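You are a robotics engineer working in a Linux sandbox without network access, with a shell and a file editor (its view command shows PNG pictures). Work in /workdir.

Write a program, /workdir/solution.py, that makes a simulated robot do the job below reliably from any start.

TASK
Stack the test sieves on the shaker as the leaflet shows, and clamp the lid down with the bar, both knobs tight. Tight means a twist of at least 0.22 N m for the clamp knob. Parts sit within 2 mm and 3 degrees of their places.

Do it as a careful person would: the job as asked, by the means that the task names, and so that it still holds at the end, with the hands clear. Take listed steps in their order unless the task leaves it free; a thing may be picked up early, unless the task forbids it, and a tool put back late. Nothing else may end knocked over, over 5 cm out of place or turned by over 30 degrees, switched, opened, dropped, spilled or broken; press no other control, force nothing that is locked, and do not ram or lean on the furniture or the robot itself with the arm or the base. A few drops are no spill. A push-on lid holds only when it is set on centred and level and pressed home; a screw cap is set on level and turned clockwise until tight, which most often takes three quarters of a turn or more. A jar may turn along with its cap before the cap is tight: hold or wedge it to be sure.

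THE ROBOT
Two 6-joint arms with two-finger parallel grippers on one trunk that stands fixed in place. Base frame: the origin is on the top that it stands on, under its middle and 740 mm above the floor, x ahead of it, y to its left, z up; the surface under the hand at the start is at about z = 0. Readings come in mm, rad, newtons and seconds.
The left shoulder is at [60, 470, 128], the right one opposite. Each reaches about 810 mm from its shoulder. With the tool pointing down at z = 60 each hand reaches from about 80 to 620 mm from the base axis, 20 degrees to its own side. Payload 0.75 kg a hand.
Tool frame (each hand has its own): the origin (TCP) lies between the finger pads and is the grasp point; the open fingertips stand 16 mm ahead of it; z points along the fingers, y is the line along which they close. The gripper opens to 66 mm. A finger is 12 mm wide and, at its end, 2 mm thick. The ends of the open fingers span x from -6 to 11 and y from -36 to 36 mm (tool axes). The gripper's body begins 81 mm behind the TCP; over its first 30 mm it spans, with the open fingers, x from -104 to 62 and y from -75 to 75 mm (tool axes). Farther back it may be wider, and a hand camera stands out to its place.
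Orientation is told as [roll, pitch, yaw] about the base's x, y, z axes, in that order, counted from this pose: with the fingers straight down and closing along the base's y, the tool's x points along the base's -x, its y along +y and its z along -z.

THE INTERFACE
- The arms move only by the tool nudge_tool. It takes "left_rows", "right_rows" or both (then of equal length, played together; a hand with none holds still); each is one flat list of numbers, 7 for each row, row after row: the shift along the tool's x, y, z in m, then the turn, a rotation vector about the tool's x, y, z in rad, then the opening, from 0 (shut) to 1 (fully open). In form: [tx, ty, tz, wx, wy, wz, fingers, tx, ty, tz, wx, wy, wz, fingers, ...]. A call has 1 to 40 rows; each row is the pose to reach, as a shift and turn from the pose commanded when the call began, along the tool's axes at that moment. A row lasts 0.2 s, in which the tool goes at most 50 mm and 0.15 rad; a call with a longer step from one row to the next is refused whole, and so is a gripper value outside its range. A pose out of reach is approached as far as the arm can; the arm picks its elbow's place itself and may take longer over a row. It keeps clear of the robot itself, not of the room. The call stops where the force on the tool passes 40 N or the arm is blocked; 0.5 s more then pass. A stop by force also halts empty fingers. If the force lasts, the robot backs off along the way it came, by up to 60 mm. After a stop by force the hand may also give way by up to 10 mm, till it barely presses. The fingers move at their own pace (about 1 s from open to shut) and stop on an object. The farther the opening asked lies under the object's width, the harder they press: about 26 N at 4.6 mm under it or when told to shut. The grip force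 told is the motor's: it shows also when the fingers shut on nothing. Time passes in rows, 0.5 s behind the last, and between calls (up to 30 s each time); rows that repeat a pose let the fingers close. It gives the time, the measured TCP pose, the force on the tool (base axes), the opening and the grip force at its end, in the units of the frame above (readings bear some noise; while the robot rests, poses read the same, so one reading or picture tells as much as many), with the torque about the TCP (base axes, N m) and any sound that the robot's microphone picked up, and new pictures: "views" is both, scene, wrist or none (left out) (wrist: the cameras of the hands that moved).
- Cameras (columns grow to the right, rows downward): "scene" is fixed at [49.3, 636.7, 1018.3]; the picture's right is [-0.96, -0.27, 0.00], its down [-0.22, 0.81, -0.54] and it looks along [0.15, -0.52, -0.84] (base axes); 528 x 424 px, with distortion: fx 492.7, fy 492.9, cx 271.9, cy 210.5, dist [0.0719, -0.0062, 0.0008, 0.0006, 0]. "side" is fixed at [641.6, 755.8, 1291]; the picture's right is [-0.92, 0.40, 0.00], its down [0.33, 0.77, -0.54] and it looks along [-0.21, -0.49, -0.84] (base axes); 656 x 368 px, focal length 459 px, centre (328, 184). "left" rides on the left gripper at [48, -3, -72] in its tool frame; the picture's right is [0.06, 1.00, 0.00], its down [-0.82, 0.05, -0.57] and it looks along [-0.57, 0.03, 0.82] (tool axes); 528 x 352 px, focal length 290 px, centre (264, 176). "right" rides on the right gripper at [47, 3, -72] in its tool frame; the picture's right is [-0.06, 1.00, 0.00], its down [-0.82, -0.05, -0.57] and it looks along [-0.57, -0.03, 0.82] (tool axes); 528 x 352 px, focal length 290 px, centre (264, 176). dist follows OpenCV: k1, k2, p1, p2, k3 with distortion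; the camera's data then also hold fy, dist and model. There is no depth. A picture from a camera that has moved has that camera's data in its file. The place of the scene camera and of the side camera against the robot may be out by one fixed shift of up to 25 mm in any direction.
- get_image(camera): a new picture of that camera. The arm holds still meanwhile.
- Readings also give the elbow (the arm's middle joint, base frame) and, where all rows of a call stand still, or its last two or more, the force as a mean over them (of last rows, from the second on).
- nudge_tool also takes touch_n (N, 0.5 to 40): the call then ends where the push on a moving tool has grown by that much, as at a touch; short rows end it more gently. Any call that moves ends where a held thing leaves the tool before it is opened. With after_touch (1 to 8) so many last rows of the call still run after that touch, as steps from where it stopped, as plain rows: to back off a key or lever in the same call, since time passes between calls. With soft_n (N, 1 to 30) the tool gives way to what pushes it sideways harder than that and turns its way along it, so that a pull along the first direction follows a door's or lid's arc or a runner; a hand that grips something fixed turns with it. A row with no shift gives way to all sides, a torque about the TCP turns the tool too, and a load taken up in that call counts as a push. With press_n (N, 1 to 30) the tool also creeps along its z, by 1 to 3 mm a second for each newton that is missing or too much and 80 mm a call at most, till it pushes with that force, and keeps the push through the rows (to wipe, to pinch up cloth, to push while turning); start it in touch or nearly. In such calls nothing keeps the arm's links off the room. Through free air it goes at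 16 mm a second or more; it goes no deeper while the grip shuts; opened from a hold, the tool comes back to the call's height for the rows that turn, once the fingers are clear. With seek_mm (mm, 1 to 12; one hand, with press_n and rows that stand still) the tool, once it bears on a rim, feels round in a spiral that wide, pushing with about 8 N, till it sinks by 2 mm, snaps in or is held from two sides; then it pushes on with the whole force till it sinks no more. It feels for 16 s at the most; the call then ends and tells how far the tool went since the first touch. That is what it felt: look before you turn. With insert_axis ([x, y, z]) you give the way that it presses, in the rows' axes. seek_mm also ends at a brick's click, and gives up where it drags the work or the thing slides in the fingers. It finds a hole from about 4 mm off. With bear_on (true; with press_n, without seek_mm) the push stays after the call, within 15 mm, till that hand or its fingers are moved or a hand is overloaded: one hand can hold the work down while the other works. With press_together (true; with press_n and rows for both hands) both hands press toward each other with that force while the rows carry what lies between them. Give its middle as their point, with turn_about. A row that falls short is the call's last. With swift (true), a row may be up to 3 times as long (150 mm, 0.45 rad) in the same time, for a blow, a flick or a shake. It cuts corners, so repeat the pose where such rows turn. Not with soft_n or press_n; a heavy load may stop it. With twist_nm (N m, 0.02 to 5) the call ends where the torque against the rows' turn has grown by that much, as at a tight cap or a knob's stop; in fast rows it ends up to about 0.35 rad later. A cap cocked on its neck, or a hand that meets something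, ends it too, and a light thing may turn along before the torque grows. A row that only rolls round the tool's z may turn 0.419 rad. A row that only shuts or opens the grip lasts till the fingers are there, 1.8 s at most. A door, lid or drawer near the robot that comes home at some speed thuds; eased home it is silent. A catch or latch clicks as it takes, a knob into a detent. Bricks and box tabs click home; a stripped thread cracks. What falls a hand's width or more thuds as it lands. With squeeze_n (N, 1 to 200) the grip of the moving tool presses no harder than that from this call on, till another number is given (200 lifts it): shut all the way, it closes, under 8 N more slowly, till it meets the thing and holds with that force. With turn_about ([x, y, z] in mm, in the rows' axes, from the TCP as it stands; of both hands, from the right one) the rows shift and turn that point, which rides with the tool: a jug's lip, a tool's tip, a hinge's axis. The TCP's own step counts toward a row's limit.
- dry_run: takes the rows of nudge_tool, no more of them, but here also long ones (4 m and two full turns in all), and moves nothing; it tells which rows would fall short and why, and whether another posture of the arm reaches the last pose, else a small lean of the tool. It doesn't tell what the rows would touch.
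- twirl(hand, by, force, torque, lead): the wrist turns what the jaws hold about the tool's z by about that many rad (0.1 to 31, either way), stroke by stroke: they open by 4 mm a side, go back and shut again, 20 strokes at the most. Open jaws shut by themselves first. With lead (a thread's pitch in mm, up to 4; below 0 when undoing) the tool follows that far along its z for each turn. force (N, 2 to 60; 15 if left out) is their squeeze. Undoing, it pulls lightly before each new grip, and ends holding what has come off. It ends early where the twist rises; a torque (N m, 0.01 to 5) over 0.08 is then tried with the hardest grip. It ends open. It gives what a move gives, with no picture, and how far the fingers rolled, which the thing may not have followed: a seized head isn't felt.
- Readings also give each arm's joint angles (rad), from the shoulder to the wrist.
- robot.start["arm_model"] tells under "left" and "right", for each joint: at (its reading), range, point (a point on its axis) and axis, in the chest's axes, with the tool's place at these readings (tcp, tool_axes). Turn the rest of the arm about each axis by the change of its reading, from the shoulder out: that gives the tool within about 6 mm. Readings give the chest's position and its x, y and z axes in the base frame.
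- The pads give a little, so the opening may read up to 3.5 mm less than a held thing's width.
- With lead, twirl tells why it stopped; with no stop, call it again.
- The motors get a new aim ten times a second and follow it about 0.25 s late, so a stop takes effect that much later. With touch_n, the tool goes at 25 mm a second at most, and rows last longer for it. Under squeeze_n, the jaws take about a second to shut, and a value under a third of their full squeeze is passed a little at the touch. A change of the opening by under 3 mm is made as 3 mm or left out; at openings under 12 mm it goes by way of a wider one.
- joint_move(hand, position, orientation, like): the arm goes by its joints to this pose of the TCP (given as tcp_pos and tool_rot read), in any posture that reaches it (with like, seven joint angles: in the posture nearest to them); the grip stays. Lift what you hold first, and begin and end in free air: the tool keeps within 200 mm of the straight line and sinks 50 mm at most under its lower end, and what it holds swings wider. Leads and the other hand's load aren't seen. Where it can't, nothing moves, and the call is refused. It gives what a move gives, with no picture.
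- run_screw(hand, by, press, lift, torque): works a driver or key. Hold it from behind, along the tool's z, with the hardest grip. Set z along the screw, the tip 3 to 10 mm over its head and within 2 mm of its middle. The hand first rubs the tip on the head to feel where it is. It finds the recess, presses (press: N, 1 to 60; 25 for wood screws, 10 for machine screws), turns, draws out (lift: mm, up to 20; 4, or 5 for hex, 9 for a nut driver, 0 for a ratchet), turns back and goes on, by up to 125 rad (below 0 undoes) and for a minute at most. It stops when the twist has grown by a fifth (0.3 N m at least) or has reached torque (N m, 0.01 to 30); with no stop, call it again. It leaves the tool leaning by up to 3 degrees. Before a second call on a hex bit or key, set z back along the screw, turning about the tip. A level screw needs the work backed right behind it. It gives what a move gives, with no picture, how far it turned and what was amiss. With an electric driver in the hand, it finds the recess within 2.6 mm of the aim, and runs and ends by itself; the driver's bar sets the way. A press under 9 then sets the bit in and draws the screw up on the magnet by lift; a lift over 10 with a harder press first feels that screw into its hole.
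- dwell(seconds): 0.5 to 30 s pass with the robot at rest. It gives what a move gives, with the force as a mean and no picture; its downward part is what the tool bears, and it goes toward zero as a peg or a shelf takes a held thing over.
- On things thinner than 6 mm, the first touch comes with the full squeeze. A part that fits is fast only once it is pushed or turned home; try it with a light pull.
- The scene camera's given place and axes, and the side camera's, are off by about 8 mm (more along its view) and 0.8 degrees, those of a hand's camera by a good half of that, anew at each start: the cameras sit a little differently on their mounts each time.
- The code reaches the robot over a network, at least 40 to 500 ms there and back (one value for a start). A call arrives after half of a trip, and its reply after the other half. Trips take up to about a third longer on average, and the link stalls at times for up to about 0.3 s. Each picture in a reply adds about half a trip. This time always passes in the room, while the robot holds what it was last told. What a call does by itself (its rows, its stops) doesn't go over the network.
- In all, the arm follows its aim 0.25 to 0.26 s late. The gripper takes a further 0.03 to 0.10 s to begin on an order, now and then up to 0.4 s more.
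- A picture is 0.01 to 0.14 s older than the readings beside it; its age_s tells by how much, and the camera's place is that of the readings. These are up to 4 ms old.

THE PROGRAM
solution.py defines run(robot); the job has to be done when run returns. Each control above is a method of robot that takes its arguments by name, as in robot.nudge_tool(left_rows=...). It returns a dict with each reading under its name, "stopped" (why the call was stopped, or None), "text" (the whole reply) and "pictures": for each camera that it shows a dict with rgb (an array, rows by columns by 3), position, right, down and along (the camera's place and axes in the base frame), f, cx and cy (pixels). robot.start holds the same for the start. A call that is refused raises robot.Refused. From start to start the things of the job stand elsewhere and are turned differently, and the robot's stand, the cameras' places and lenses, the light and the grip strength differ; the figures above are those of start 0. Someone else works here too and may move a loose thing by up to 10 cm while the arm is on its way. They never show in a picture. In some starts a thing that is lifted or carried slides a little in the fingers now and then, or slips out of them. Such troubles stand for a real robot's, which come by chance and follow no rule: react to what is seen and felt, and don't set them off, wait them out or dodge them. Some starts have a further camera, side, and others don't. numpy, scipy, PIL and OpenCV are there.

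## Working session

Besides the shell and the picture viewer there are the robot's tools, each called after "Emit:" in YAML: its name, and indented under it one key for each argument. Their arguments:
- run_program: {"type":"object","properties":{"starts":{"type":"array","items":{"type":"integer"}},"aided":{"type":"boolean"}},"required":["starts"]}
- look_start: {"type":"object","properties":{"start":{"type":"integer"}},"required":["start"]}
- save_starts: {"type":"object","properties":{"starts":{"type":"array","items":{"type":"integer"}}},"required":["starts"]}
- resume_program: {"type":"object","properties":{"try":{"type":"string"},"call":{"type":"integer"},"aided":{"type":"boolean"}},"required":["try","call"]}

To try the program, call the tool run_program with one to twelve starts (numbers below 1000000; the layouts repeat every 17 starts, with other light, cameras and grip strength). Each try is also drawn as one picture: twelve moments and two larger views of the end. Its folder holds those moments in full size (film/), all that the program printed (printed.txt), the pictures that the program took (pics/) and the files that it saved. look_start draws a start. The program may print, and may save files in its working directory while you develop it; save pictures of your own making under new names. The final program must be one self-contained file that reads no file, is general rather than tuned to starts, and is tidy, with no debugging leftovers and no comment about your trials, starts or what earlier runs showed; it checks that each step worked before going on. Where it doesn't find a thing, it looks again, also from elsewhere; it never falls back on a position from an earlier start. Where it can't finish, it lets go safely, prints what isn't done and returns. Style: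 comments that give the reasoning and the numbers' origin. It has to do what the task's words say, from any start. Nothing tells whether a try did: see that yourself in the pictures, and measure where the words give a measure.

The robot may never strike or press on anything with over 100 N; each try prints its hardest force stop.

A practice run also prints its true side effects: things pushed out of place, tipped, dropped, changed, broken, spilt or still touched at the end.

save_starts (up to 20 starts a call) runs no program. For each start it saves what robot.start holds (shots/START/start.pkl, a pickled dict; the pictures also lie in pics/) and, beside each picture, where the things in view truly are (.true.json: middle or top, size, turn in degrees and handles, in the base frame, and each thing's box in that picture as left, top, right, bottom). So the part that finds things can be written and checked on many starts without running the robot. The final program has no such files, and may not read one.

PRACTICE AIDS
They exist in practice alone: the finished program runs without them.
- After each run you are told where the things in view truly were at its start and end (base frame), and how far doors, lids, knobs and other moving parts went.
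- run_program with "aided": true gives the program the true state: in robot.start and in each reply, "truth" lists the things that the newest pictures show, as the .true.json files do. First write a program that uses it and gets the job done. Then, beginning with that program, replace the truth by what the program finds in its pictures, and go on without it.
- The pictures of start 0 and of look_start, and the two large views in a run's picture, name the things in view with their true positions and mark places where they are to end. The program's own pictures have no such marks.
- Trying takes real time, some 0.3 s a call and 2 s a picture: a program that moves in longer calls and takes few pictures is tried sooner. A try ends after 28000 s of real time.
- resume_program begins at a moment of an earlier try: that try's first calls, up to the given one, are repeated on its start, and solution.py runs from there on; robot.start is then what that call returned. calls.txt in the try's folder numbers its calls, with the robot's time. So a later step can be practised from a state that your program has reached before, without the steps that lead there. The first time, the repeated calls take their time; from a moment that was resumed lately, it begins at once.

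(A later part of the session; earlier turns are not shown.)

```bash
cd /workdir && cat src/e_room.py src/f_parts.py | head -c 29500
```

```text
# ---------------------------------------------------------------- keeping clear

class Prism:
    """An upright solid whose footprint is a rectangle grown by a radius."""

    def __init__(self, place, top, radius=0.0, half=(0.0, 0.0), yaw=0.0, low=-1e3):
        self.place, self.half = [float(v) for v in place], half
        self.top, self.radius, self.yaw, self.low = float(top), float(radius), float(yaw), float(low)

    def aside(self, x, y, z):
        x, y = x - self.place[0], y - self.place[1]
        if any(self.half):
            cos, sin = np.cos(self.yaw), np.sin(self.yaw)
            x, y = (np.maximum(np.abs(cos * x + sin * y) - self.half[0], 0),
                    np.maximum(np.abs(cos * y - sin * x) - self.half[1], 0))
        return np.sqrt(x * x + y * y) - self.radius


class Patches:
    """Upright solids whose footprints are the marked cells of the bench's map."""

    def __init__(self, marked, top):
        self.top, self.low = top, -1e3
        self.distance = cv2.distanceTransform((~marked).astype(np.uint8), cv2.DIST_L2, 5) * MAP_CELL - MAP_CELL / 2

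    def aside(self, x, y, z):
        return self.distance[map_index(x), map_index(y)]


class Tent:
    """The leaflet, an A3 card folded to stand as a tent.  Its frame lies at the middle of its front foot, x backward."""

    half_length, depth, top, low = 210.0, 193.0, 265.0, -1e3

    def __init__(self, pose):
        self.back = pose.inverse()

    def aside(self, x, y, z):
        x, y = (self.back.R[k, 0] * x + self.back.R[k, 1] * y + self.back.p[k] for k in (0, 1))
        slope = np.arctan2(self.depth / 2, self.top)
        off_face = (np.abs(x - self.depth / 2) - self.depth / 2) * np.cos(slope) + z * np.sin(slope)
        # The map places its edges to about a centimetre.
        return np.maximum(off_face, np.abs(y) - self.half_length) - 12


MAP_HALF, MAP_CELL = 850.0, 5.0  # the bench's map reaches this far from the shaker each way


def map_index(value):
    return np.rint((np.clip(value, -MAP_HALF, MAP_HALF) + MAP_HALF) / MAP_CELL).astype(int)


def gaps(points, solids):
    """How far each point (..., 3) is from the nearest solid."""
    x, y, z = np.ascontiguousarray(np.moveaxis(points, -1, 0), np.float32)
    gap = np.full(z.shape, 1e3, np.float32)
    for solid in solids:
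        aside, above = solid.aside(x, y, z), np.maximum(z - solid.top, solid.low - z)
        corner = np.sqrt(aside * aside + above * above)
        gap = np.minimum(gap, np.where((aside > 0) & (above > 0), corner, np.maximum(aside, above)))
    return gap


def layer(top):
    """A solid that covers the whole bench up to this height."""
    return Prism((0, 0), top, radius=1e4)


# The hand as balls (x, y, z, radius) in tool axes.  A finger's y counts from its pad outward.
FINGER_BALLS = np.array([[-1.5, 1, 13, 3.5], [6.5, 1, 13, 3.5], [2.5, 2, 3, 9], [-2, 6, -12, 10], [6, 6, -12, 10],
                         [-8, 11, -29, 13], [10, 11, -29, 13], [-17, 14, -52, 16], [17, 14, -52, 16], [0, 14, -68, 18]])
BODY_BALLS = np.array([[x, y, -91, 15] for x in (-11, 9) for y in (-63, -42, 42, 63)]  # the fingers' rail
                      + [[x, y, z, 17] for x, z in ((-91, -110), (-68, -121), (-45, -126)) for y in (-10, 10)]  # a housing
                      + [[50, 0, -82, 15], [28, 0, -90, 13],  # the hand's camera on its stalk
                         [-5, 0, -100, 30], [-5, 0, -130, 30], [0, 0, -165, 42], [0, 0, -200, 38]])


def hand_balls(opening):
    finger = FINGER_BALLS + [0, opening / 2, 0, 0]
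    return np.vstack([finger, finger * [1, -1, 1, 1], BODY_BALLS])


def arm_clearance(arm, q, solids, opening, load=None):
    """The least gap (mm) between the solids and the arm at joint angles (..., 6), with a load's balls in its hand."""
    q = np.nan_to_num(q)
    elbow, wrist, tool = arm.chain.links(q + arm.joint_error(q, arm.calibration))
    balls = hand_balls(opening) if load is None else np.vstack([hand_balls(opening), load])
    forearm = elbow[..., None, :] + np.linspace(0, 0.85, 6)[:, None] * (wrist - elbow)[..., None, :]
    centres = np.concatenate([tool(balls[:, :3]), forearm], -2)
    return (gaps(arm.base()(centres), solids) - np.r_[balls[:, 3], np.full(6, 40.0)]).min(-1)


JOINT_SWEEP = np.array([500, 500, 400, 200, 200, 110])  # mm that the hand's farthest corner goes for a radian


def find_route(arm, goal, solids, load, margin):
    """Joint-space corners of a way to the joint angles goal that keeps margin (mm) off the solids, or None.

    It is the cheapest way through a cloud of free postures.  With a load, height costs extra, to keep any fall short.
    """
    ends = np.array([arm.q, goal])
    end_places = arm.pose_at(ends).p
    end_gaps = arm_clearance(arm, ends, solids, arm.width, load)
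    least_slack = min(0.02, arm.chain.slack(ends).min() - 1e-3)

    def free(q):
        # The margin tapers off toward an end that itself lies closer to something.
        away = np.linalg.norm(arm.pose_at(q).p[:, None] - end_places, axis=-1)
        needed = np.minimum(margin, (end_gaps - 1 + 0.01 * margin * away).min(-1))
        return (arm_clearance(arm, q, solids, arm.width, load) >= needed) & (arm.chain.slack(q) > least_slack)

    def cheapest(nodes, neighbours, halt):
        """The nodes on the best way from the first to the last, each linked to its nearest ones."""
        length = np.linalg.norm((nodes[:, None] - nodes) * JOINT_SWEEP, axis=-1)
        near = length.argsort(1).argsort(1) <= neighbours
        a, b = np.nonzero(np.triu(near | near.T, 1))
        counts = 1 + (length[a, b] / 18).astype(int)
        leg = np.repeat(np.arange(len(a)), counts)
        share = np.concatenate([(np.arange(count) + 0.5) / count for count in counts])[:, None]
        q = nodes[a[leg]] * (1 - share) + nodes[b[leg]] * share
        dear = np.ones(len(q)) if load is None else 1 + arm.pose_at(q).p[:, 2] / 40
        cost = np.zeros(length.shape)
        cost[a, b] = np.bincount(leg, np.where(free(q), dear, np.inf)) / counts * length[a, b] + halt
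        before = dijkstra(cost, directed=False, indices=0, return_predecessors=True)[1]
        way = [len(nodes) - 1]
        while before[way[0]] >= 0:
            way.insert(0, before[way[0]])
        return nodes[way] if way[0] == 0 else None

    if load is None and cheapest(ends, 1, 1) is not None:
        return [goal]
    random = np.random.default_rng(int(margin))

    def cloud(round_these, scatter, count):
        """Free postures scattered round the given ones, some of them nearly as low as the lower end."""
        poses = arm.pose_at(round_these)
        shift = random.normal(size=poses.p.shape) * random.uniform(0.3, 1, (len(poses.p), 1)) * scatter
        low = (end_places[:, 2].min() + 15 - poses.p[:, 2]).clip(-2 * scatter)
        shift[:, 2] = np.where(random.uniform(size=len(low)) < 0.25, low, shift[:, 2])
        q = arm.angles_for(poses.shifted(shift))
        q = q[arm.chain.slack(q) > 0.03]
        return q[free(q)][:count]

    def along(way, count):
        leg, share = random.integers(len(way) - 1, size=count), random.uniform(size=(count, 1))
        return way[leg] * (1 - share) + way[leg + 1] * share

    # The tight places are at the ends, so these get clouds of their own, with the hand turned as it is there.
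    way = cheapest(np.vstack([ends[0], cloud(ends[[0] * 400], 100, 50), cloud(ends[[1] * 400], 100, 50),
                              cloud(along(ends, 900), 170, 180), ends[1]]), 10, 1)
    # Straighten it through ever closer clouds.  Each corner is a halt, which is worth 100 mm of way.
    for scatter in (50, 20):
        if way is not None:
            way = cheapest(np.vstack([way[:-1], cloud(along(way, 120), scatter, 24), goal]), 99, 100)
    say('   route', margin, way is not None and arm.pose_at(way).p.round().astype(int).tolist())  #DBG
    return None if way is None else list(way[1:])


# ---------------------------------------------------------------- the parts
# Sizes (mm) are from fits to close hand-camera pictures.  A part's frame lies under its middle, z up.

class Overhead:
    """A picture's tones as seen from straight above, for things about 16 mm over a level."""

    CELL = 2.0

    def __init__(self, view, level=0.0):
        self.view, eye = view, view.camera.p
        reach = min(420, 1.3 * (eye[2] - level))
        middle = eye + np.clip(view.on_plane(view.centre, level) - eye, -0.35 * reach, 0.35 * reach)
        self.grid = flat_grid(middle, reach, self.CELL, level + 16)
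        self.uv = view.pixels(self.grid)
        # Seen flatter than 35 degrees, things smear too much for flat templates.
        self.seen = (view.sees(self.uv) & (unit(eye - self.grid)[..., 2] > 0.57)).astype(np.float32)

    def ring(self, tone, inner, outer, least=0.7, unseen=0.0):
        """The mean of a tone over a ring (mm) round each cell, where at least so much of the ring is seen."""
        mean = disc_mean(sample(tone, self.uv), self.seen, inner / self.CELL, outer / self.CELL, least)
        return np.nan_to_num(mean, nan=unseen)

    def poses(self, score, least):
        return [Pose(self.grid[at] - 16 * UP) for at in peaks_of(score, least, 30 / self.CELL)[:4]]


TILTS = (0, -10, 10, -20, 20, -30, 30)  # of the hand about its closing line, which leaves the pads upright
TIP_CORNERS = np.array([[-3.5, 0, 16], [8.0, 0, 16]])
PAD_MIDDLE = np.array([2.8, 0, 9.0])  # of the part of the pads that touches


def pinches(place, yaw=0.0, touch=PAD_MIDDLE):
    """Hand poses at each tilt with a point of the pads over a place and the fingertips' lowest corner at its height."""
    R = hand_axes(yaw, np.radians(TILTS))
    return Pose(place - np.c_[(R @ touch)[:, :2], (R @ TIP_CORNERS.T)[:, 2].min(1)], R)


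class Part:
    """A loose part.  Its pose is None while it isn't known where it lies."""

    radius = height = 0.0
    thickness = 0.0  # between the pads
    engagement = 0.0  # how far it drops over or into what it is set on
    best_tilt, needs_upright = 0, False  # of the hand; whether it has to be in line with the part at its goal
    turns = np.radians(np.arange(0, 360, 10))  # about its own z, after which it is as before
    lies_at, spread = 0.0, np.array([15, 15, 1.5, 0.006, 0.006, 1e-4])  # its height on the bench; that pose's doubt
    # What a fit has to reach: the share of its edges found, the agreement of its faces, the bare bench round it.
    # Each lies between what the part itself gives and what the leaflet's drawings or other parts give.
    proof = (0.0, 0.0, 0.0)

    def __init__(self, name):
        self.name, self.pose, self.placed = name, None, False

    @property
    def opening(self):
        return self.thickness + 20

    def likeness(self, view):
        return None

    def fit(self, view, guess, spread, within, start=None):
        """Its pose in the picture, looked for within so many mm of the guess, or of another start."""
        reach = np.clip(within * view.f / np.linalg.norm(guess.p - view.camera.p), 3, 24)
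        return fit_shape(view, self.edges, guess, spread, np.geomspace(reach, 2, 3 + int(reach / 4)), self.likeness(view), start)

    def refit(self, view):
        """Its pose on the bench in a new picture.  Heights from afar are vague, so they are not carried over."""
        lying = Pose(self.pose.p * [1, 1, 0] + self.lies_at * UP, turn(2, self.pose.yaw()))
        return self.fit(view, lying, self.spread, 9, self.pose)

    def agreement(self, view, pose):
        """How well (0 to 1) the worst of its faces shows the tone that it would have at this pose."""
        return min(view.mean_at(tone, pose(points)) for points, tone in self.faces(view))

    def bench_round(self, view, pose):
        """The share of bare bench just outside its outline."""
        edges = self.edges(pose.inverse()(view.camera.p[None])[0])
        return view.mean_at(view.tones.bare, pose(edges.points + 9 * edges.out)[:edges.first_run])

    def proven(self, view, fit, new=False):
        """Whether the fit shows this part; one that is newly found also has to stand free on the bench."""
        say('     ', self.name, fit.pose.p, 'lean', fit.pose.lean(), 'share', fit.share, 'iv', fit.in_view, 'ag', self.agreement(view, fit.pose), 'br', self.bench_round(view, fit.pose), 'new' * new) if VERBOSE else 0  #DBG
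        return (fit.in_view > (0.75 if new else 0.4) and fit.share > self.proof[0]
                and self.agreement(view, fit.pose) > self.proof[1]
                and (not new or self.bench_round(view, fit.pose) > self.proof[2]))

    def pinched(self, hold):
        """Where the closing pads push it, from this pose in the tool's frame."""
        return hold.shifted([0, -hold(np.array([[0, 0, self.height - 5]]))[0, 1], 0])

    def footprint(self):
        return np.vstack([circle(share * self.radius, 0, 12)[0] for share in (0.4, 0.85)])

    def balls(self):
        """Balls (x, y, z, radius) that fill it."""
        return np.c_[circle(self.radius - 12, self.height / 2, 10)[0], np.full(10, self.height / 2)]

    def solids(self):
        axis = self.pose.R[:, 2]
        middle = self.pose.p + axis * self.height / 2
        flat, aslant = abs(axis[2]), np.hypot(*axis[:2])
        return [Prism(middle, middle[2] + flat * self.height / 2 + aslant * self.radius, self.radius + aslant * 3)]


class Dish(Part):
    """The pan or a sieve: a 20 mm wall on a tapered skirt that drops into the one below."""

    radius, inner, height, thickness, engagement = 40.2, 38.1, 27.0, 2.5, 7.0
    floor_radius, floor = 34.5, 8.0
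    pinch_radius = 38.6  # a little inside the wall's middle, for the inner pad bridges its curve
    best_tilt = 20  # with the camera raised by this, the whole rim is in the picture

    def floor_outline(self, eye, cue):
        """As much of the edge of the floor or mesh as shows over the rim, with the ledge round it as its inside."""
        points, along, out = circle(self.floor_radius, self.floor, 60)
        at_rim = eye + (points - eye) * (self.height - eye[2]) / (self.floor - eye[2])
        shows = np.hypot(at_rim[:, 0], at_rim[:, 1]) < self.inner - 1.5
        return points[shows], along[shows], -out[shows], cue

    def grasps(self):
        # It is wider than the hand opens, so its wall is pinched, with the tips 4 mm over the mesh.
        both = [pinches(np.array([0, side * self.pinch_radius, 14.0])) for side in (-1, 1)]
        return Pose(np.vstack([each.p for each in both]), np.vstack([each.R for each in both]))

    def pinched(self, hold):
        x, y, _ = hold(np.array([[0, 0, self.height - 6]]))[0]
        return hold.shifted([PAD_MIDDLE[0] - x, np.sign(y) * self.pinch_radius - y, 0])


class Pan(Dish):
    proof = (0.6, 0.5, 0.62)

    def edges(self, eye):
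        # Its polished outside mirrors the bench, so only the rim and the floor show.
        return Edges((*circle(self.radius, self.height, 96), ANY), (*circle(self.inner, self.height, 60), ANY),
                     self.floor_outline(eye, ANY))

    def faces(self, view):
        return [(circle(radius, self.height, 24)[0], view.tones.pale) for radius in (6, 20, 30, 37)]

    def candidates(self, overhead):
        tones = overhead.view.tones
        score = (overhead.ring(tones.pale, 0, 34) - 2 * overhead.ring(tones.dark, 0, 18)
                 - overhead.ring(1 - tones.bare, 48, 58, 0.4, 1))
        return overhead.poses(score, 0.35)


class Sieve(Dish):
    proof = (0.33, 0.42, 0.3)

    def __init__(self, name, hue, saturation):
        super().__init__(name + " sieve")
        self.hue, self.saturation = hue, saturation

    def likeness(self, view):
        return view.tones.hued(self.hue, self.saturation)

    def edges(self, eye):
        # Where the glossy outside faces the eye, it shows now the paint and now the bench: leave that out.
        # So too the mesh's edge, for the painted skirt shows through it.
        points, along, out = circle(self.radius, self.height, 96)
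        away = out @ eye < self.radius + 0.05 * eye[2]
        lip = circle(self.inner, self.height, 96)
        behind = eye + (lip[0] - eye) * (self.floor - eye[2]) / (self.height - eye[2])
        over_mesh = np.hypot(behind[:, 0], behind[:, 1]) < self.floor_radius - 1
        over_wall = np.hypot(behind[:, 0], behind[:, 1]) > self.inner + 2
        return Edges((points[away], along[away], out[away], COLOUR),
                     (lip[0][over_mesh], lip[1][over_mesh], -lip[2][over_mesh], COLOUR),
                     (*(each[over_wall][::2] for each in lip), DARK))

    def faces(self, view):
        paint = self.likeness(view)
        # From afar the rim is a pixel wide and blurred: take the best of the pixels about it.
        return [(circle(38.7, self.height, 36)[0], cv2.dilate(paint, np.ones((3, 3), np.uint8))),
                (circle(12, 17, 12)[0], 1 - paint)]

    def candidates(self, overhead):
        paint = self.likeness(overhead.view)
        score = overhead.ring(paint, 35, 42, 0.55) - overhead.ring(paint, 0, 20, 0.3) - overhead.ring(paint, 56, 62, 0.3)
        return overhead.poses(score, 0.22)


class Lid(Part):
    radius, height, thickness, engagement, disc_top = 40.0, 26.0, 24.0, 7.0, 10.0
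    proof = (0.65, 0.2, 0.5)

    def grasps(self):
        return pinches((self.disc_top + 3) * UP)

    def edges(self, eye):
        points, along, out, cue = drum_outline(eye, self.radius, 8.5, 9.5, ANY, 96)
        clear = ~behind_column(eye, points, (0, 0), self.thickness / 2 + 1, self.height + 1)
        return Edges((points[clear], along[clear], out[clear], cue),
                     drum_outline(eye, self.thickness / 2, self.disc_top, self.height, DARK, 36))

    def faces(self, view):
        return [(circle(32, self.disc_top, 24)[0], view.tones.pale), (circle(7, self.height, 12)[0], view.tones.dark)]

    def candidates(self, overhead):
        tones = overhead.view.tones
        score = (np.minimum(overhead.ring(tones.pale, 20, 34), overhead.ring(tones.dark, 0, 10))
                 - overhead.ring(1 - tones.bare, 48, 58, 0.4, 1))
        return overhead.poses(score, 0.3)


class Knob(Part):
    radius, height, thickness, engagement, boss, bore = 18.0, 20.0, 36.0, 8.0, 6.0, 4.2
    needs_upright, proof = True, (0.75, 0.3, 0.6)

    def grasps(self):
        return pinches((self.boss + 1) * UP, touch=PAD_MIDDLE * UP)  # on the wrist's axis, to be turned by it

    def edges(self, eye):
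        return Edges(drum_outline(eye, self.radius, self.boss, self.height, DARK, 60))

    def faces(self, view):
        return [(circle(radius, self.height, 16)[0], view.tones.dark) for radius in (8, 14)]

    def candidates(self, overhead):
        tones = overhead.view.tones
        score = np.minimum(overhead.ring(tones.dark, 0, 16), overhead.ring(tones.bare, 26, 34, 0.5)) \
            - overhead.ring(tones.dark, 24, 30, 0.5)
        return overhead.poses(score, 0.45)


class Bar(Part):
    """It lies along its own y, as it does on the posts."""

    half, height, hole = (15.0, 95.0), 12.0, 5.0
    radius, thickness, engagement = half[0], 2 * half[0], STUD_TOP - POST_SHOULDER
    turns = np.array([0, np.pi])
    lies_at, spread = 7.0, np.array([15, 15, 7, 0.06, 0.06, 0.1])  # it may lie on its rest, or lean on it
    proof = (0.8, 0.4, 0.3)

    def grasps(self):
        return pinches(2.5 * UP, np.pi / 2)

    def edges(self, eye):
        runs = []
        for axis, count in ((0, 48), (1, 14)):
            for side in (-1, 1):
                out, along = side * np.eye(3)[axis], np.eye(3)[1 - axis]
                line = out * self.half[axis] + np.linspace(-0.95, 0.95, count)[:, None] * along * self.half[1 - axis]
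                runs.append((line + (0 if out @ eye > self.half[axis] else self.height) * UP, along, out, DARK))
        return Edges(*runs)

    def faces(self, view):
        return [(np.linspace([x, -88, self.height], [x, 88, self.height], 30), view.tones.dark) for x in (-9, 9)]

    def candidates(self, overhead):
        dark, seen = sample(overhead.view.tones.dark, overhead.uv)[::2, ::2].copy(), overhead.seen[::2, ::2].copy()
        x, y = np.meshgrid(*[np.arange(-112, 113, 2 * overhead.CELL)] * 2, indexing="ij")
        yaws, scores = np.radians(np.arange(0, 180, 6)), []
        for yaw in yaws:
            across, along = np.abs(np.cos(yaw) * x + np.sin(yaw) * y), np.abs(np.cos(yaw) * y - np.sin(yaw) * x)
            on, beside, beyond = (masked_mean(dark, seen, kernel, least) for kernel, least in (
                ((across < 13) & (along < 93), 0.7), ((np.abs(across - 30) < 6) & (along < 93), 0.4),
                ((across < 13) & (np.abs(along - 106) < 6), 0.25)))
            scores.append(np.nan_to_num(on - beside - 0.3 * beyond))
        return [Pose(overhead.grid[::2, ::2][at] - 10 * UP, turn(2, yaws[np.argmax(scores, 0)[at]]))
                for at in peaks_of(np.max(scores, 0), 0.6, 12)[:3]]

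    def footprint(self):
        return np.array([[x, y, 0] for x in (-12, 12) for y in np.linspace(-90, 90, 13)])

    def balls(self):
        return np.array([[x, y, 6, 8] for x in (-8, 8) for y in np.linspace(-88, 88, 11)])

    def solids(self):
        ends = self.pose(np.array([[0, side * self.half[1], self.height] for side in (-1, 1)]))[:, 2]
        return [Prism(self.pose.p, ends.max(), half=self.half, yaw=self.pose.yaw(), low=ends.min() - self.height)]


# The leaflet's order from the pan up, finest mesh first, with the hue (degrees) and
# saturation of each sieve's paint as Tones counts them.
SIEVE_PAINTS = {"purple": (-64, 0.55), "yellow": (76, 1.0), "blue": (-111, 0.8), "red": (33, 1.1),
                "green": (163, 0.55), "orange": (52, 1.1)}
VERBOSE = True  #DBG


# ---------------------------------------------------------------- the bench's map

class BenchMap:
    """Where pictures have shown bare bench, and from that, what else stands on it."""

    def __init__(self):
        self.grid = flat_grid((0, 0), MAP_HALF, MAP_CELL, 0)
        self.bare, self.pale, self.seen = np.zeros((3,) + self.grid.shape[:2], np.float32)
        self.explained = np.zeros(self.seen.shape, bool)  # by the robot, the shaker, or a part that lies or lay there

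    def shown(self, view):
        """The cells that the picture shows from well above, and their pixels."""
        eye, uv = view.camera.p, view.pixels(self.grid)
        seen = view.sees(uv) & (unit(eye - self.grid)[..., 2] > 0.55)
        for y in (-POST_Y, POST_Y):  # the polished posts mirror the bench and would pass for it
            seen[seen] = ~behind_column(eye, self.grid[seen], (0, y), POST_RADIUS + 2, STUD_TOP)
        return seen, uv

    def add(self, view):
        seen, uv = self.shown(view)
        # Seen past a tall thing from one side, a cell is bare though that thing hides it from another.
        self.bare = np.maximum(self.bare, seen * cv2.blur(sample(view.tones.bare, uv), (3, 3)))
        self.pale += seen * sample(view.tones.pale, uv)
        self.seen += seen

    def explain(self, solids, within):
        self.explained |= gaps(self.grid + 5 * UP, solids) < within

    def leaflet(self):
        """The Tent whose front foot best parts bare bench from paper, with bare bench at its ends; or None."""
        seen = ((self.seen > 0) & ~(self.explained & (self.bare < 0.5))).astype(np.float32)
        paper = (self.pale / np.maximum(self.seen, 1) * (1 - self.bare)).astype(np.float32)
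        x, y = np.meshgrid(*[np.arange(-260, 261, MAP_CELL)] * 2, indexing="ij")
        best, tent = 0.0, None
        for yaw in np.radians(np.arange(-24, 25, 2)):
            back, along = np.cos(yaw) * x + np.sin(yaw) * y, np.abs(np.cos(yaw) * y - np.sin(yaw) * x) - Tent.half_length
            before = masked_mean(self.bare, seen, (np.abs(back + 10) < 10) & (along < 0), 0.2)
            behind = masked_mean(paper - self.bare, seen, (np.abs(back - 12) < 12) & (along < 0), 0.2)
            beside = masked_mean(self.bare, seen, (np.abs(back - 20) < 20) & (np.abs(along - 15) < 15), 0.2)
            score = np.nan_to_num(before + behind + np.nan_to_num(beside) - 1.7)
            at = np.unravel_index(score.argmax(), score.shape)
            if score[at] > best:
                best, tent = score[at], Tent(Pose(self.grid[at], turn(2, yaw)))
        say('tent', best, tent and tent.back.inverse().p, tent and np.degrees(tent.back.inverse().yaw()))  #DBG
        return tent

    def furniture(self):
        """The leaflet, and any other unexplained thing of a jar's breadth, which is taken to be as tall as it."""
        tent = self.leaflet()
        strange = (self.seen > 0) & (self.bare < 0.5) & ~self.explained
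        if tent:
            strange &= gaps(self.grid, [tent]) > 40
        # A 65 mm disc fits into a jar, but not into the bar's flat rest or the cable.
        strange = cv2.morphologyEx(strange.astype(np.uint8), cv2.MORPH_OPEN, disc(13))
        return [Patches(strange > 0, Tent.top)] + ([tent] if tent else [])
```

```bash
cd /workdir && cat src/e_room.py src/f_parts.py | tail -c +29501
```

```text
(no output)
```

```bash
cd /workdir && cat src/g_cell.py src/h_hand.py
```

```text
# ---------------------------------------------------------------- getting about and finding things

HOME = np.array([0.0, -0.335, 1.585, 0.0, 1.9, 0.0])  # straight ahead of its shoulder, the TCP 326 mm up
SHAKER_SOLIDS = [Prism((0, 0), PLATE_Z, half=BODY_HALF), Prism((0, 0), RING_TOP, RING_OUTER),
                 Prism((0, 0), 8.0, half=(14, 138))]  # the last: the tabs that it is screwed down by
POSTS = [Prism((0, y), STUD_TOP, POST_RADIUS) for y in (-POST_Y, POST_Y)]
UNKNOWN_BENCH = layer(Tent.top + 3)  # before the survey, the tallest thing, the leaflet, may be anywhere


def combinations(*values):
    return [grid.ravel() for grid in np.meshgrid(*values)]


def poses_facing(arm, target, distances, rolls=(0,)):
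    """Hand poses from all round whose camera sees the target just over the fingertips."""
    yaw, pitch, roll, distance = combinations(np.radians(np.arange(-180, 180, 15)), np.radians(np.arange(-40, 36, 15)),
                                              np.radians(rolls), distances)
    camera = arm.camera_in_hand()
    R = hand_axes(yaw, pitch, roll)
    return Pose(target - np.einsum("nij,nj->ni", R, camera.p + distance[:, None] * (camera.R @ unit(np.array([0, -0.2, 1])))), R)


def at_ease(arm, q):
    """Joint angles that leave room for corrections and keep the wrist away from its singular, straight posture."""
    return (arm.chain.slack(q) > 0.06) & (np.abs(np.nan_to_num(q[..., 3])) < 1.3) & (np.nan_to_num(q[..., 4]) > 0.35)


class Cell:
    """The two arms, and what is known about the bench."""

    def __init__(self, robot):
        self.robot = robot
        self.arms = [Arm(robot, "left"), Arm(robot, "right")]
        self.dishes = [Pan("pan")] + [Sieve(name, *paint) for name, paint in SIEVE_PAINTS.items()]
        self.lid, self.bar, self.knobs = Lid("lid"), Bar("bar"), [Knob("knob"), Knob("knob")]
        self.parts = self.dishes + [self.lid, self.bar] + self.knobs
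        self.map, self.furniture = BenchMap(), [UNKNOWN_BENCH]

    @property
    def stack_top(self):
        return max([part.pose.p[2] + part.height for part in self.dishes + [self.lid] if part.placed], default=0.0)

    def other(self, arm):
        return self.arms[arm is self.arms[0]]

    def solids(self, arm, but=()):
        """Everything that this arm has to keep clear of while the other one is parked."""
        mast, hand = arm.base().p, self.other(arm).pose_at(HOME).p
        solids = [Prism(mast, 1e3, 20), Prism(mast, 70, 48), Prism(hand, 1e3, 110, low=hand[2] - 20)]
        for each in self.arms:
            solids += [Prism(each.shoulder, 22, 105), Prism(each.shoulder, 160, 65)]
        return solids + SHAKER_SOLIDS + POSTS + self.furniture + [
            solid for part in self.parts if part.pose and part not in but for solid in part.solids()]

    def travel(self, arm, q, pace=ROW_MM):
        """Take the arm to these joint angles round whatever is in the way."""
        load = None
        if arm.held:
            load = arm.held.balls()
            load[:, :3] = arm.hold(load[:, :3])
        # Parts get moved about by others, so all of the bench counts as covered with them.
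        solids = [solid for solid in self.solids(arm) if solid.top > Dish.height + 3] + [layer(Dish.height)]
        way = next(filter(None, (find_route(arm, q, solids, load, margin) for margin in (18, 14, 10, 6))), None)
        if way is None:
            raise Failure("no free way for the %s arm" % arm.name)
        for corner in way:
            trouble = arm.swing(corner, pace)
            if trouble:
                raise Failure("the %s arm was held up: %s" % (arm.name, trouble))

    def park(self, arm):
        if np.abs(arm.q - HOME)[:5].max() > 0.1:
            self.travel(arm, np.r_[HOME[:5], np.clip(arm.q[5], -1.5, 1.5)])

    def take_turn(self, arm):
        """Only one arm is out over the bench at a time."""
        self.park(self.other(arm))

    # -- the shaker, and with it the arms' calibration

    def first_sight(self, arm):
        """Look across the middle of the bench, from one place after another, until the shaker shows."""
        side = arm.chain.sign
        arm.calibration[BASE][:2] = (-330, 0)  # for now, the middle of what both arms reach
        for x, y, yaw, pitch in ((230, -170, 1.0, -0.17), (330, -220, 1.57, -0.1), (180, -260, 0.7, -0.1),
                                 (200, -100, 0.6, -0.2), (420, -200, 2.1, -0.1), (200, -60, 1.2, -0.3)):
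            self.travel(arm, arm.chain.inverse(Pose([x, y * side, 325], hand_axes(yaw * side, pitch))))
            view = arm.look()
            fit = find_shaker(view, 320, np.radians(np.arange(-90, 90, 10)))
            if fit:
                arm.sightings.append(Sighting(view, fit))
                level = Pose(fit.pose.p * [1, 1, 0], turn(2, fit.pose.yaw()))
                arm.calibration[BASE] = (level.inverse() @ arm.base()).minus(Pose())
                recalibrate(arm)
                return
        raise Failure("the %s hand's camera doesn't find the shaker" % arm.name)

    def calibrate(self, arm, count):
        """Sight the shaker count more times, each from the posture most unlike those before."""
        poses = poses_facing(arm, 90 * UP, (190, 240, 290, 340), (-20, 0, 20))
        tried = [sighting.view.q for sighting in arm.sightings]
        wanted = len(tried) + count
        for _ in range(2 * count + 2):
            q = arm.angles_for(poses)
            q = q[at_ease(arm, q)]
            q = q[arm_clearance(arm, q, self.solids(arm) + [layer(Dish.height)], arm.width) > (20 if UNKNOWN_BENCH in self.furniture else 40)]
            if len(arm.sightings) >= wanted or not len(q):
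                break
            # The wrist's last joint has the widest range and says least about the rest.
            tried.append(q[np.linalg.norm((q[:, None] - tried) * [2, 2, 1.5, 1, 1.5, 0.5], axis=-1).min(1).argmax()])
            self.travel(arm, tried[-1])
            view = arm.look()
            fit = find_shaker(view, 80, (0, -0.1, 0.1))
            say(arm.name, len(q), tried[-1], fit and tw(fit.pose.minus(Pose())))  #DBG
            if fit:
                arm.sightings.append(Sighting(view, fit))
                recalibrate(arm)
        if len(arm.sightings) < wanted - 1:
            raise Failure("too few sightings of the shaker to calibrate the %s arm" % arm.name)
        recalibrate(arm, 3)
        say(arm.name, 'cal', np.degrees(arm.calibration[ZERO]), arm.calibration[6:9], np.degrees(arm.calibration[9:12]), arm.calibration[12:15], np.degrees(arm.calibration[15:]))  #DBG
        note('cal', name=arm.name, c=arm.calibration.copy())  #DBG

    # -- the parts on the bench

    def work_area(self):
        """Spots on the bench, 25 mm apart, that lie ahead of the robot and in reach of an arm."""
        spots = flat_grid((0, 0), 800, 25, 0).reshape(-1, 3)
        x, y, _ = self.arms[0].base().inverse()(spots).T
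        out = np.min([np.linalg.norm((spots - arm.shoulder)[:, :2], axis=1) for arm in self.arms], 0)
        return spots[(out > 150) & (out < 660) & (x > 20) & (x < 620) & (np.abs(y) < 660)]

    def sweep(self, arm, spots, weights):
        """Yield pictures from above, each from the posture that shows most of the spots' weight, and lower that."""
        waist, out, roll, pitch = combinations(np.arange(-0.5, 1.3, 0.2), (190, 290, 390, 470),
                                               np.radians(np.arange(-135, 181, 45)), np.radians([0, 17, 34]))
        way = arm.chain.sign * waist
        place = arm.chain.shoulder * [1, 1, 0] + np.c_[out * np.cos(way), out * np.sin(way), np.full(len(out), 330)]
        self.take_turn(arm)
        q = arm.chain.inverse(Pose(place, hand_axes(way + roll, pitch)))
        q = q[at_ease(arm, q)]
        q = q[arm_clearance(arm, q, self.solids(arm), FULL_OPENING) > 20]
        view, shows = arm.sightings[0].view, []
        # A spot counts only with a sieve's breadth of free picture round it, and seen from above.
        roomy = cv2.erode(view.free, disc(45))
        for camera in arm.pose_at(q) @ arm.camera_in_hand():
            uv = np.clip(np.rint(view.pixels(spots, camera)).astype(int), 0, np.array(roomy.shape[::-1]) - 1)
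            shows.append((roomy[uv[:, 1], uv[:, 0]] > 0) & (unit(camera.p - spots)[:, 2] > 0.75)
                         & ~behind_column(camera.p, spots, (0, 0), 90, max(self.stack_top, 60))
                         & ~behind_column(camera.p, spots, arm.shoulder[:2], 100, 400))
        shows = np.array(shows)
        while True:
            # Of postures that show about as much, take the nearest.
            best = (shows @ weights * (1 - 0.02 * np.abs(q - arm.q).max(1))).argmax()
            self.take_turn(arm)
            if arm.opening < FULL_OPENING:
                arm.grip(FULL_OPENING)
            self.travel(arm, q[best])
            weights[shows[best]] *= 0.1
            yield arm.look()

    def notice(self, view):
        """Bring what is known of the loose parts up to date with a picture.  Returns those that it shows."""
        overhead, shown = Overhead(view), []
        for part in self.parts:
            if part.placed or part is view.arm.held:
                continue
            if part.pose:
                fit = part.refit(view)
                if fit.in_view > 0.4 and part.proven(view, fit):
                    # A glimpse of an edge of it says less than what is known already.
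                    part.pose = fit.pose if fit.in_view > 0.5 else part.pose
                    shown.append(part)
                    continue
                if view.mean_at(view.tones.bare, part.pose(part.footprint())) > 0.75:
                    say('   gone', part.name)  #DBG
                    part.pose = None
                elif fit.in_view < 0.6:
                    continue
            others = self.solids(view.arm, but=[part])
            fits = [part.fit(view, guess, part.spread, 9) for guess in part.candidates(overhead)]
            fits = [fit for fit in fits if part.proven(view, fit, new=True)
                    and gaps(fit.pose.p + 10 * UP, [s for s in others if not isinstance(s, Patches) and s is not UNKNOWN_BENCH]) > part.radius - 12]
            if fits:
                part.pose = max(fits, key=lambda fit: fit.share).pose
                say('   found', part.name, part.pose.p)  #DBG
                shown.append(part)
        self.map.add(view)
        self.map.explain([solid for part in shown for solid in part.solids()], 40)
        return shown

    def survey(self):
        """Calibrate both arms on the shaker, and find the parts and whatever else stands on the bench."""
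        for arm in self.arms:
            arm.swing(HOME)
        for arm in self.arms:
            self.take_turn(arm)
            self.first_sight(arm)
            self.calibrate(arm, 5)
            spots = self.work_area()
            own_side = arm.base().inverse()(spots)[:, 1] * arm.chain.sign < 60
            views = list(islice(self.sweep(arm, spots, own_side.astype(float)), 6))
            # Seen from up there, most of any picture is bare bench.
            arm.bench_colour = np.median([np.median(view.image[view.free > 0], 0) for view in views], 0)
            for view in views:
                self.notice(view)
        for part in self.parts:
            if not part.pose:
                self.search(part)
        self.map.explain(SHAKER_SOLIDS, 50)
        # Next to the robot there are only its own feet and the bench's edge.
        self.map.explained |= self.arms[0].base().inverse()(self.map.grid)[..., 0] < 180
        self.furniture = self.map.furniture()
        # Now that the tall things are known, the hands can come down to where they will work.
        for arm in self.arms[::-1]:
            self.take_turn(arm)
            self.calibrate(arm, 4)

    def search(self, part, near=None):
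        """Look for a part, first round where it last was, then all over the bench with both arms in turn."""
        spots = self.work_area()
        weights = np.ones(len(spots))
        if near is not None:
            weights += 300 * np.exp(-0.5 * (np.linalg.norm((spots - near)[:, :2], axis=1) / 90) ** 2)
        middle = weights @ spots / weights.sum()
        for arm in 2 * sorted(self.arms, key=lambda arm: np.linalg.norm(arm.shoulder - middle)):
            for view in islice(self.sweep(arm, spots, weights), 4):
                self.notice(view)
                if part.pose:
                    return
        raise Failure("the %s is nowhere to be seen" % part.name)


# ---------------------------------------------------------------- picking up and setting down

HOVER = 65.0  # above a grasp: the camera shows the part and its neighbours
CLEAR = 12.0  # between the fingertips, or a held part, and what they are about to go down to
# How unsure a held part's pose is, as shifts and turns about the pads in tool axes: the pads
# fix y and the turn about x; the rest changes much only if the part slides.
HELD_FAST = np.array([0.6, 0.5, 1.0, 0.008, 0.015, 0.02])
HELD_SLID = np.array([5.0, 0.5, 6.0, 0.01, 0.2, 0.03])
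STACK_PITCH = Dish.height - Dish.engagement


def comfort(arm, hands, solids, part, lifts):
    """How well the arm can take each of the hand poses and rise from it by the lifts; under 0 where it can't.

    The measure is mm of room; 0.01 rad to the end of a joint's range counts as one.
    """
    q = arm.angles_for(Pose(hands.p[..., None, :] + np.outer(lifts, UP), hands.R[..., None, :, :]))
    room = arm_clearance(arm, q, solids, part.opening) - 3
    # A wrist near straight would whirl about at each small correction.
    joints = 100 * np.minimum(arm.chain.slack(q) - 0.035, np.nan_to_num(q[..., 4]) / 3 - 0.08)
    return (np.minimum(np.minimum(room, joints), 10) + 0.01 * np.minimum(room, joints)).min(-1)


class Handler(Cell):
    """Moves single parts, and checks each move by eye."""

    def beside(self, arm, part, pose):
        """The solids that a hand holding the part at this pose could meet: not what the part itself lies on."""
        level = pose.p[2] + (part.engagement if pose.p[2] > Dish.height else 0) + 3
        return [solid for solid in self.solids(arm, but=[part]) if solid.top > level] + [layer(-20)]

    def prospects(self, arm, part, pose, lift):
        """For each of the part's grasps, the best comfort in which the arm can hold it at that pose, and at what turn."""
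        hands = pose @ yawed(part.turns[:, None]) @ part.grasps()
        scores = comfort(arm, hands, self.beside(arm, part, pose), part, (0, lift))
        return scores.max(0), part.turns[scores.argmax(0)]

    def plan(self, part, goal):
        """The next move that brings a part toward its goal: the arm, its grasp in the part's frame, and where to.

        Where no arm reaches both places well with one grasp, the part is first set down on the bench in between.
        """
        grasps = part.grasps()
        # Any tilt but the part's best costs comfort, the more if it lowers the camera toward the part's own level.
        tilt = np.resize(TILTS, len(grasps.p))
        cost = 0.2 * np.abs(tilt - part.best_tilt) + 0.1 * np.maximum(-tilt, 0)
        last_cost = cost + part.needs_upright * np.abs(tilt)

        def rated(first, second, cost):
            least = np.minimum(first, second)
            return np.where(least > 0, least + 14 - cost, -1)

        taking, turns = zip(*(self.prospects(arm, part, part.pose, HOVER) for arm in self.arms))
        setting = [self.prospects(arm, part, goal, part.engagement + CLEAR + 10)[0] for arm in self.arms]
        scores, target = rated(taking, setting, last_cost), goal
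        best = scores.max()
        if best < 14:
            for spot in self.free_spots(part):
                between = [self.prospects(arm, part, spot, HOVER)[0] for arm in self.arms]
                first = rated(taking, between, cost)
                score = min(first.max(), rated(between, setting, last_cost).max()) * (0.5 if best > 0 else 1)
                if score > max(best, 0) and (target is goal or score > relayed):
                    scores, target, relayed = first, spot, score
        if scores.max() <= 0:
            raise Failure("neither arm can bring the %s to its place" % part.name)
        side, index = np.unravel_index(scores.argmax(), scores.shape)
        say('PLAN', part.name, best, scores.max(), self.arms[side].name, 'tilt', tilt[index], 'to', target.p)  #DBG
        return self.arms[side], yawed(turns[side][index]) @ grasps[index], target

    def free_spots(self, part):
        """Poses on bare bench with room round them, the ones nearest to both arms."""
        spots = flat_grid((0, 0), 400, 25, 0).reshape(-1, 3)
        yaws = np.radians(np.arange(0, 180, 30)) if part is self.bar else np.zeros(1)
        poses = Pose(np.repeat(spots, len(yaws), 0), turn(2, np.tile(yaws, len(spots))))
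        under = poses(part.footprint())
        bare = self.map.bare[map_index(under[..., 0]), map_index(under[..., 1])].min(1) > 0.5
        poses = poses[bare & (gaps(under + 5 * UP, self.solids(self.arms[0], but=[part])).min(1) > 25)]
        far = np.max([np.linalg.norm(poses.p - arm.shoulder, axis=1) for arm in self.arms], 0)
        return [poses[index] for index in np.argsort(far)[:60 * len(yaws)]]

    def pick(self, arm, part, grasp):
        """Take hold of a part and lift it.  False, with nothing touched, if it no longer lies where it did."""
        self.take_turn(arm)
        arm.grip(part.opening)
        self.travel(arm, arm.angles_for((part.pose @ grasp).shifted(HOVER * UP)))
        over_top = part.height - (grasp.p[2] - 16) + CLEAR
        for lift, shift in ((over_top, 20), (0, 8)):
            before = part.pose
            if part not in self.notice(arm.look()):
                part.pose = None
            say('  pick', part.name, part.pose and tw(part.pose.minus(before)), part.pose and part.pose.p)  #DBG
            if not part.pose or np.linalg.norm((part.pose.p - before.p)[:2]) > shift:
                return False
            arm.settle((part.pose @ grasp).shifted(lift * UP), within=1.0, tries=3)
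            say('   at', tw(arm.pose.minus((part.pose @ grasp).shifted(lift * UP))))  #DBG
        hand = arm.pose
        arm.grip(0)
        if part is not self.bar:  # which may leave its rest behind
            self.map.bare[gaps(self.map.grid, part.solids()) < 15] = 1
        arm.held, arm.hold, part.pose = part, part.pinched(hand.inverse() @ part.pose), None
        say('   width', arm.width, arm.reply[arm.name + '_grasp_force'])  #DBG
        trouble = arm.slide(arm.pose.shifted(45 * UP))
        if trouble:
            raise Failure("the %s was not lifted: %s" % (part.name, trouble))
        self.check_hold(arm)
        return True

    def check_hold(self, arm):
        """Measure how the held part sits in the fingers."""
        part, view = arm.held, arm.look()
        guess = arm.pose @ arm.hold
        lever = np.eye(6)
        lever[:3, 3:] = np.cross(guess.p - arm.pose(PAD_MIDDLE[None])[0], np.eye(3))
        lever = lever @ np.kron(np.eye(2), arm.pose.R)
        fit = part.fit(view, guess, lever @ np.diag(HELD_FAST ** 2) @ lever.T, 2.5)
        # It may have slid along the pads or swung between them: try that from several starts.
        slid = max((part.fit(view, guess, lever @ np.diag(HELD_SLID ** 2) @ lever.T, 5, guess.moved(lever @ [x, 0, z, 0, swing, 0]))
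                    for x, z, swing in zip(*combinations((-4, 0, 4), (0, 6), (-0.15, 0, 0.15)))), key=lambda fit: fit.score)
        say('   fast', fit.score, 'slid', slid.score, tw(np.linalg.solve(lever, slid.pose.minus(guess))))  #DBG
        if slid.score > 1.25 * fit.score:
            fit = slid
        say('  hold', part.name, 'w', arm.width, 'change', tw(np.linalg.solve(lever, fit.pose.minus(guess))), 'share', fit.share, 'iv', fit.in_view, 'ag', part.agreement(view, fit.pose))  #DBG
        note('fit', part=part.name, pose=(fit.pose.p, fit.pose.R), cam=(view.camera.p, view.camera.R), arm=arm.name, guess=(guess.p, guess.R), kind='hold')  #DBG
        if fit.share < 0.3:
            raise Failure("the %s is not in the fingers" % part.name)
        arm.hold = arm.pose.inverse() @ fit.pose

    def bring(self, arm, goal):
        """Carry the held part to just over a goal.  Returns the goal, turned as suits the arm best."""
        part = arm.held
        lift = part.engagement + CLEAR
        hands = goal @ yawed(part.turns) @ arm.hold.inverse()
        scores = comfort(arm, hands, self.beside(arm, part, goal), part, (0, lift + 10))
        goal = goal @ yawed(part.turns[scores.argmax()])
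        say('  bring', scores.max(), arm.angles_for(goal @ arm.hold.inverse()))  #DBG
        if scores.max() < -2:
            raise Failure("the %s can't be set down as it is held" % part.name)
        self.travel(arm, arm.angles_for(goal.shifted(lift * UP) @ arm.hold.inverse()))
        self.check_hold(arm)
        return goal

    def lower(self, arm, goal):
        """Line the held part up just clear of the goal and let it down.  Returns by how many mm it stays too high."""
        hand = goal @ arm.hold.inverse()
        arm.settle(hand.shifted((arm.held.engagement + 4) * UP), within=0.6)
        say('   over', tw(arm.pose.minus(hand)))  #DBG
        arm.slide(hand, pace=3, learn=False)
        say('   down', tw(arm.pose.minus(hand)))  #DBG
        return arm.pose.p[2] - hand.p[2]

    def release(self, arm):
        """Open the fingers and raise them clear."""
        part, part.pose = arm.held, arm.pose @ arm.hold
        arm.grip(part.opening)
        arm.held = None
        arm.slide(arm.pose.shifted(35 * UP), pace=6)

    def inspect(self, arm, part, goal):
        """How far (mm, degrees) a part that was just set down lies from its goal."""
        view = arm.look()
        starts = [goal] + [goal.moved(np.r_[2 * out[:2], 3, 0.1 * along]) for _, along, out in zip(*circle(1, 0, 6))]
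        fit = max((part.fit(view, goal, [4, 4, 4, 0.08, 0.08, part.spread[5]], 2.5, start) for start in starts), key=lambda fit: fit.score)
        say('  inspect', part.name, tw(fit.pose.minus(goal)), 'share', fit.share, 'iv', fit.in_view, 'ag', part.agreement(view, fit.pose))  #DBG
        note('fit', part=part.name, pose=(fit.pose.p, fit.pose.R), cam=(view.camera.p, view.camera.R), arm=arm.name, guess=(goal.p, goal.R), kind='inspect')  #DBG
        return fit
```

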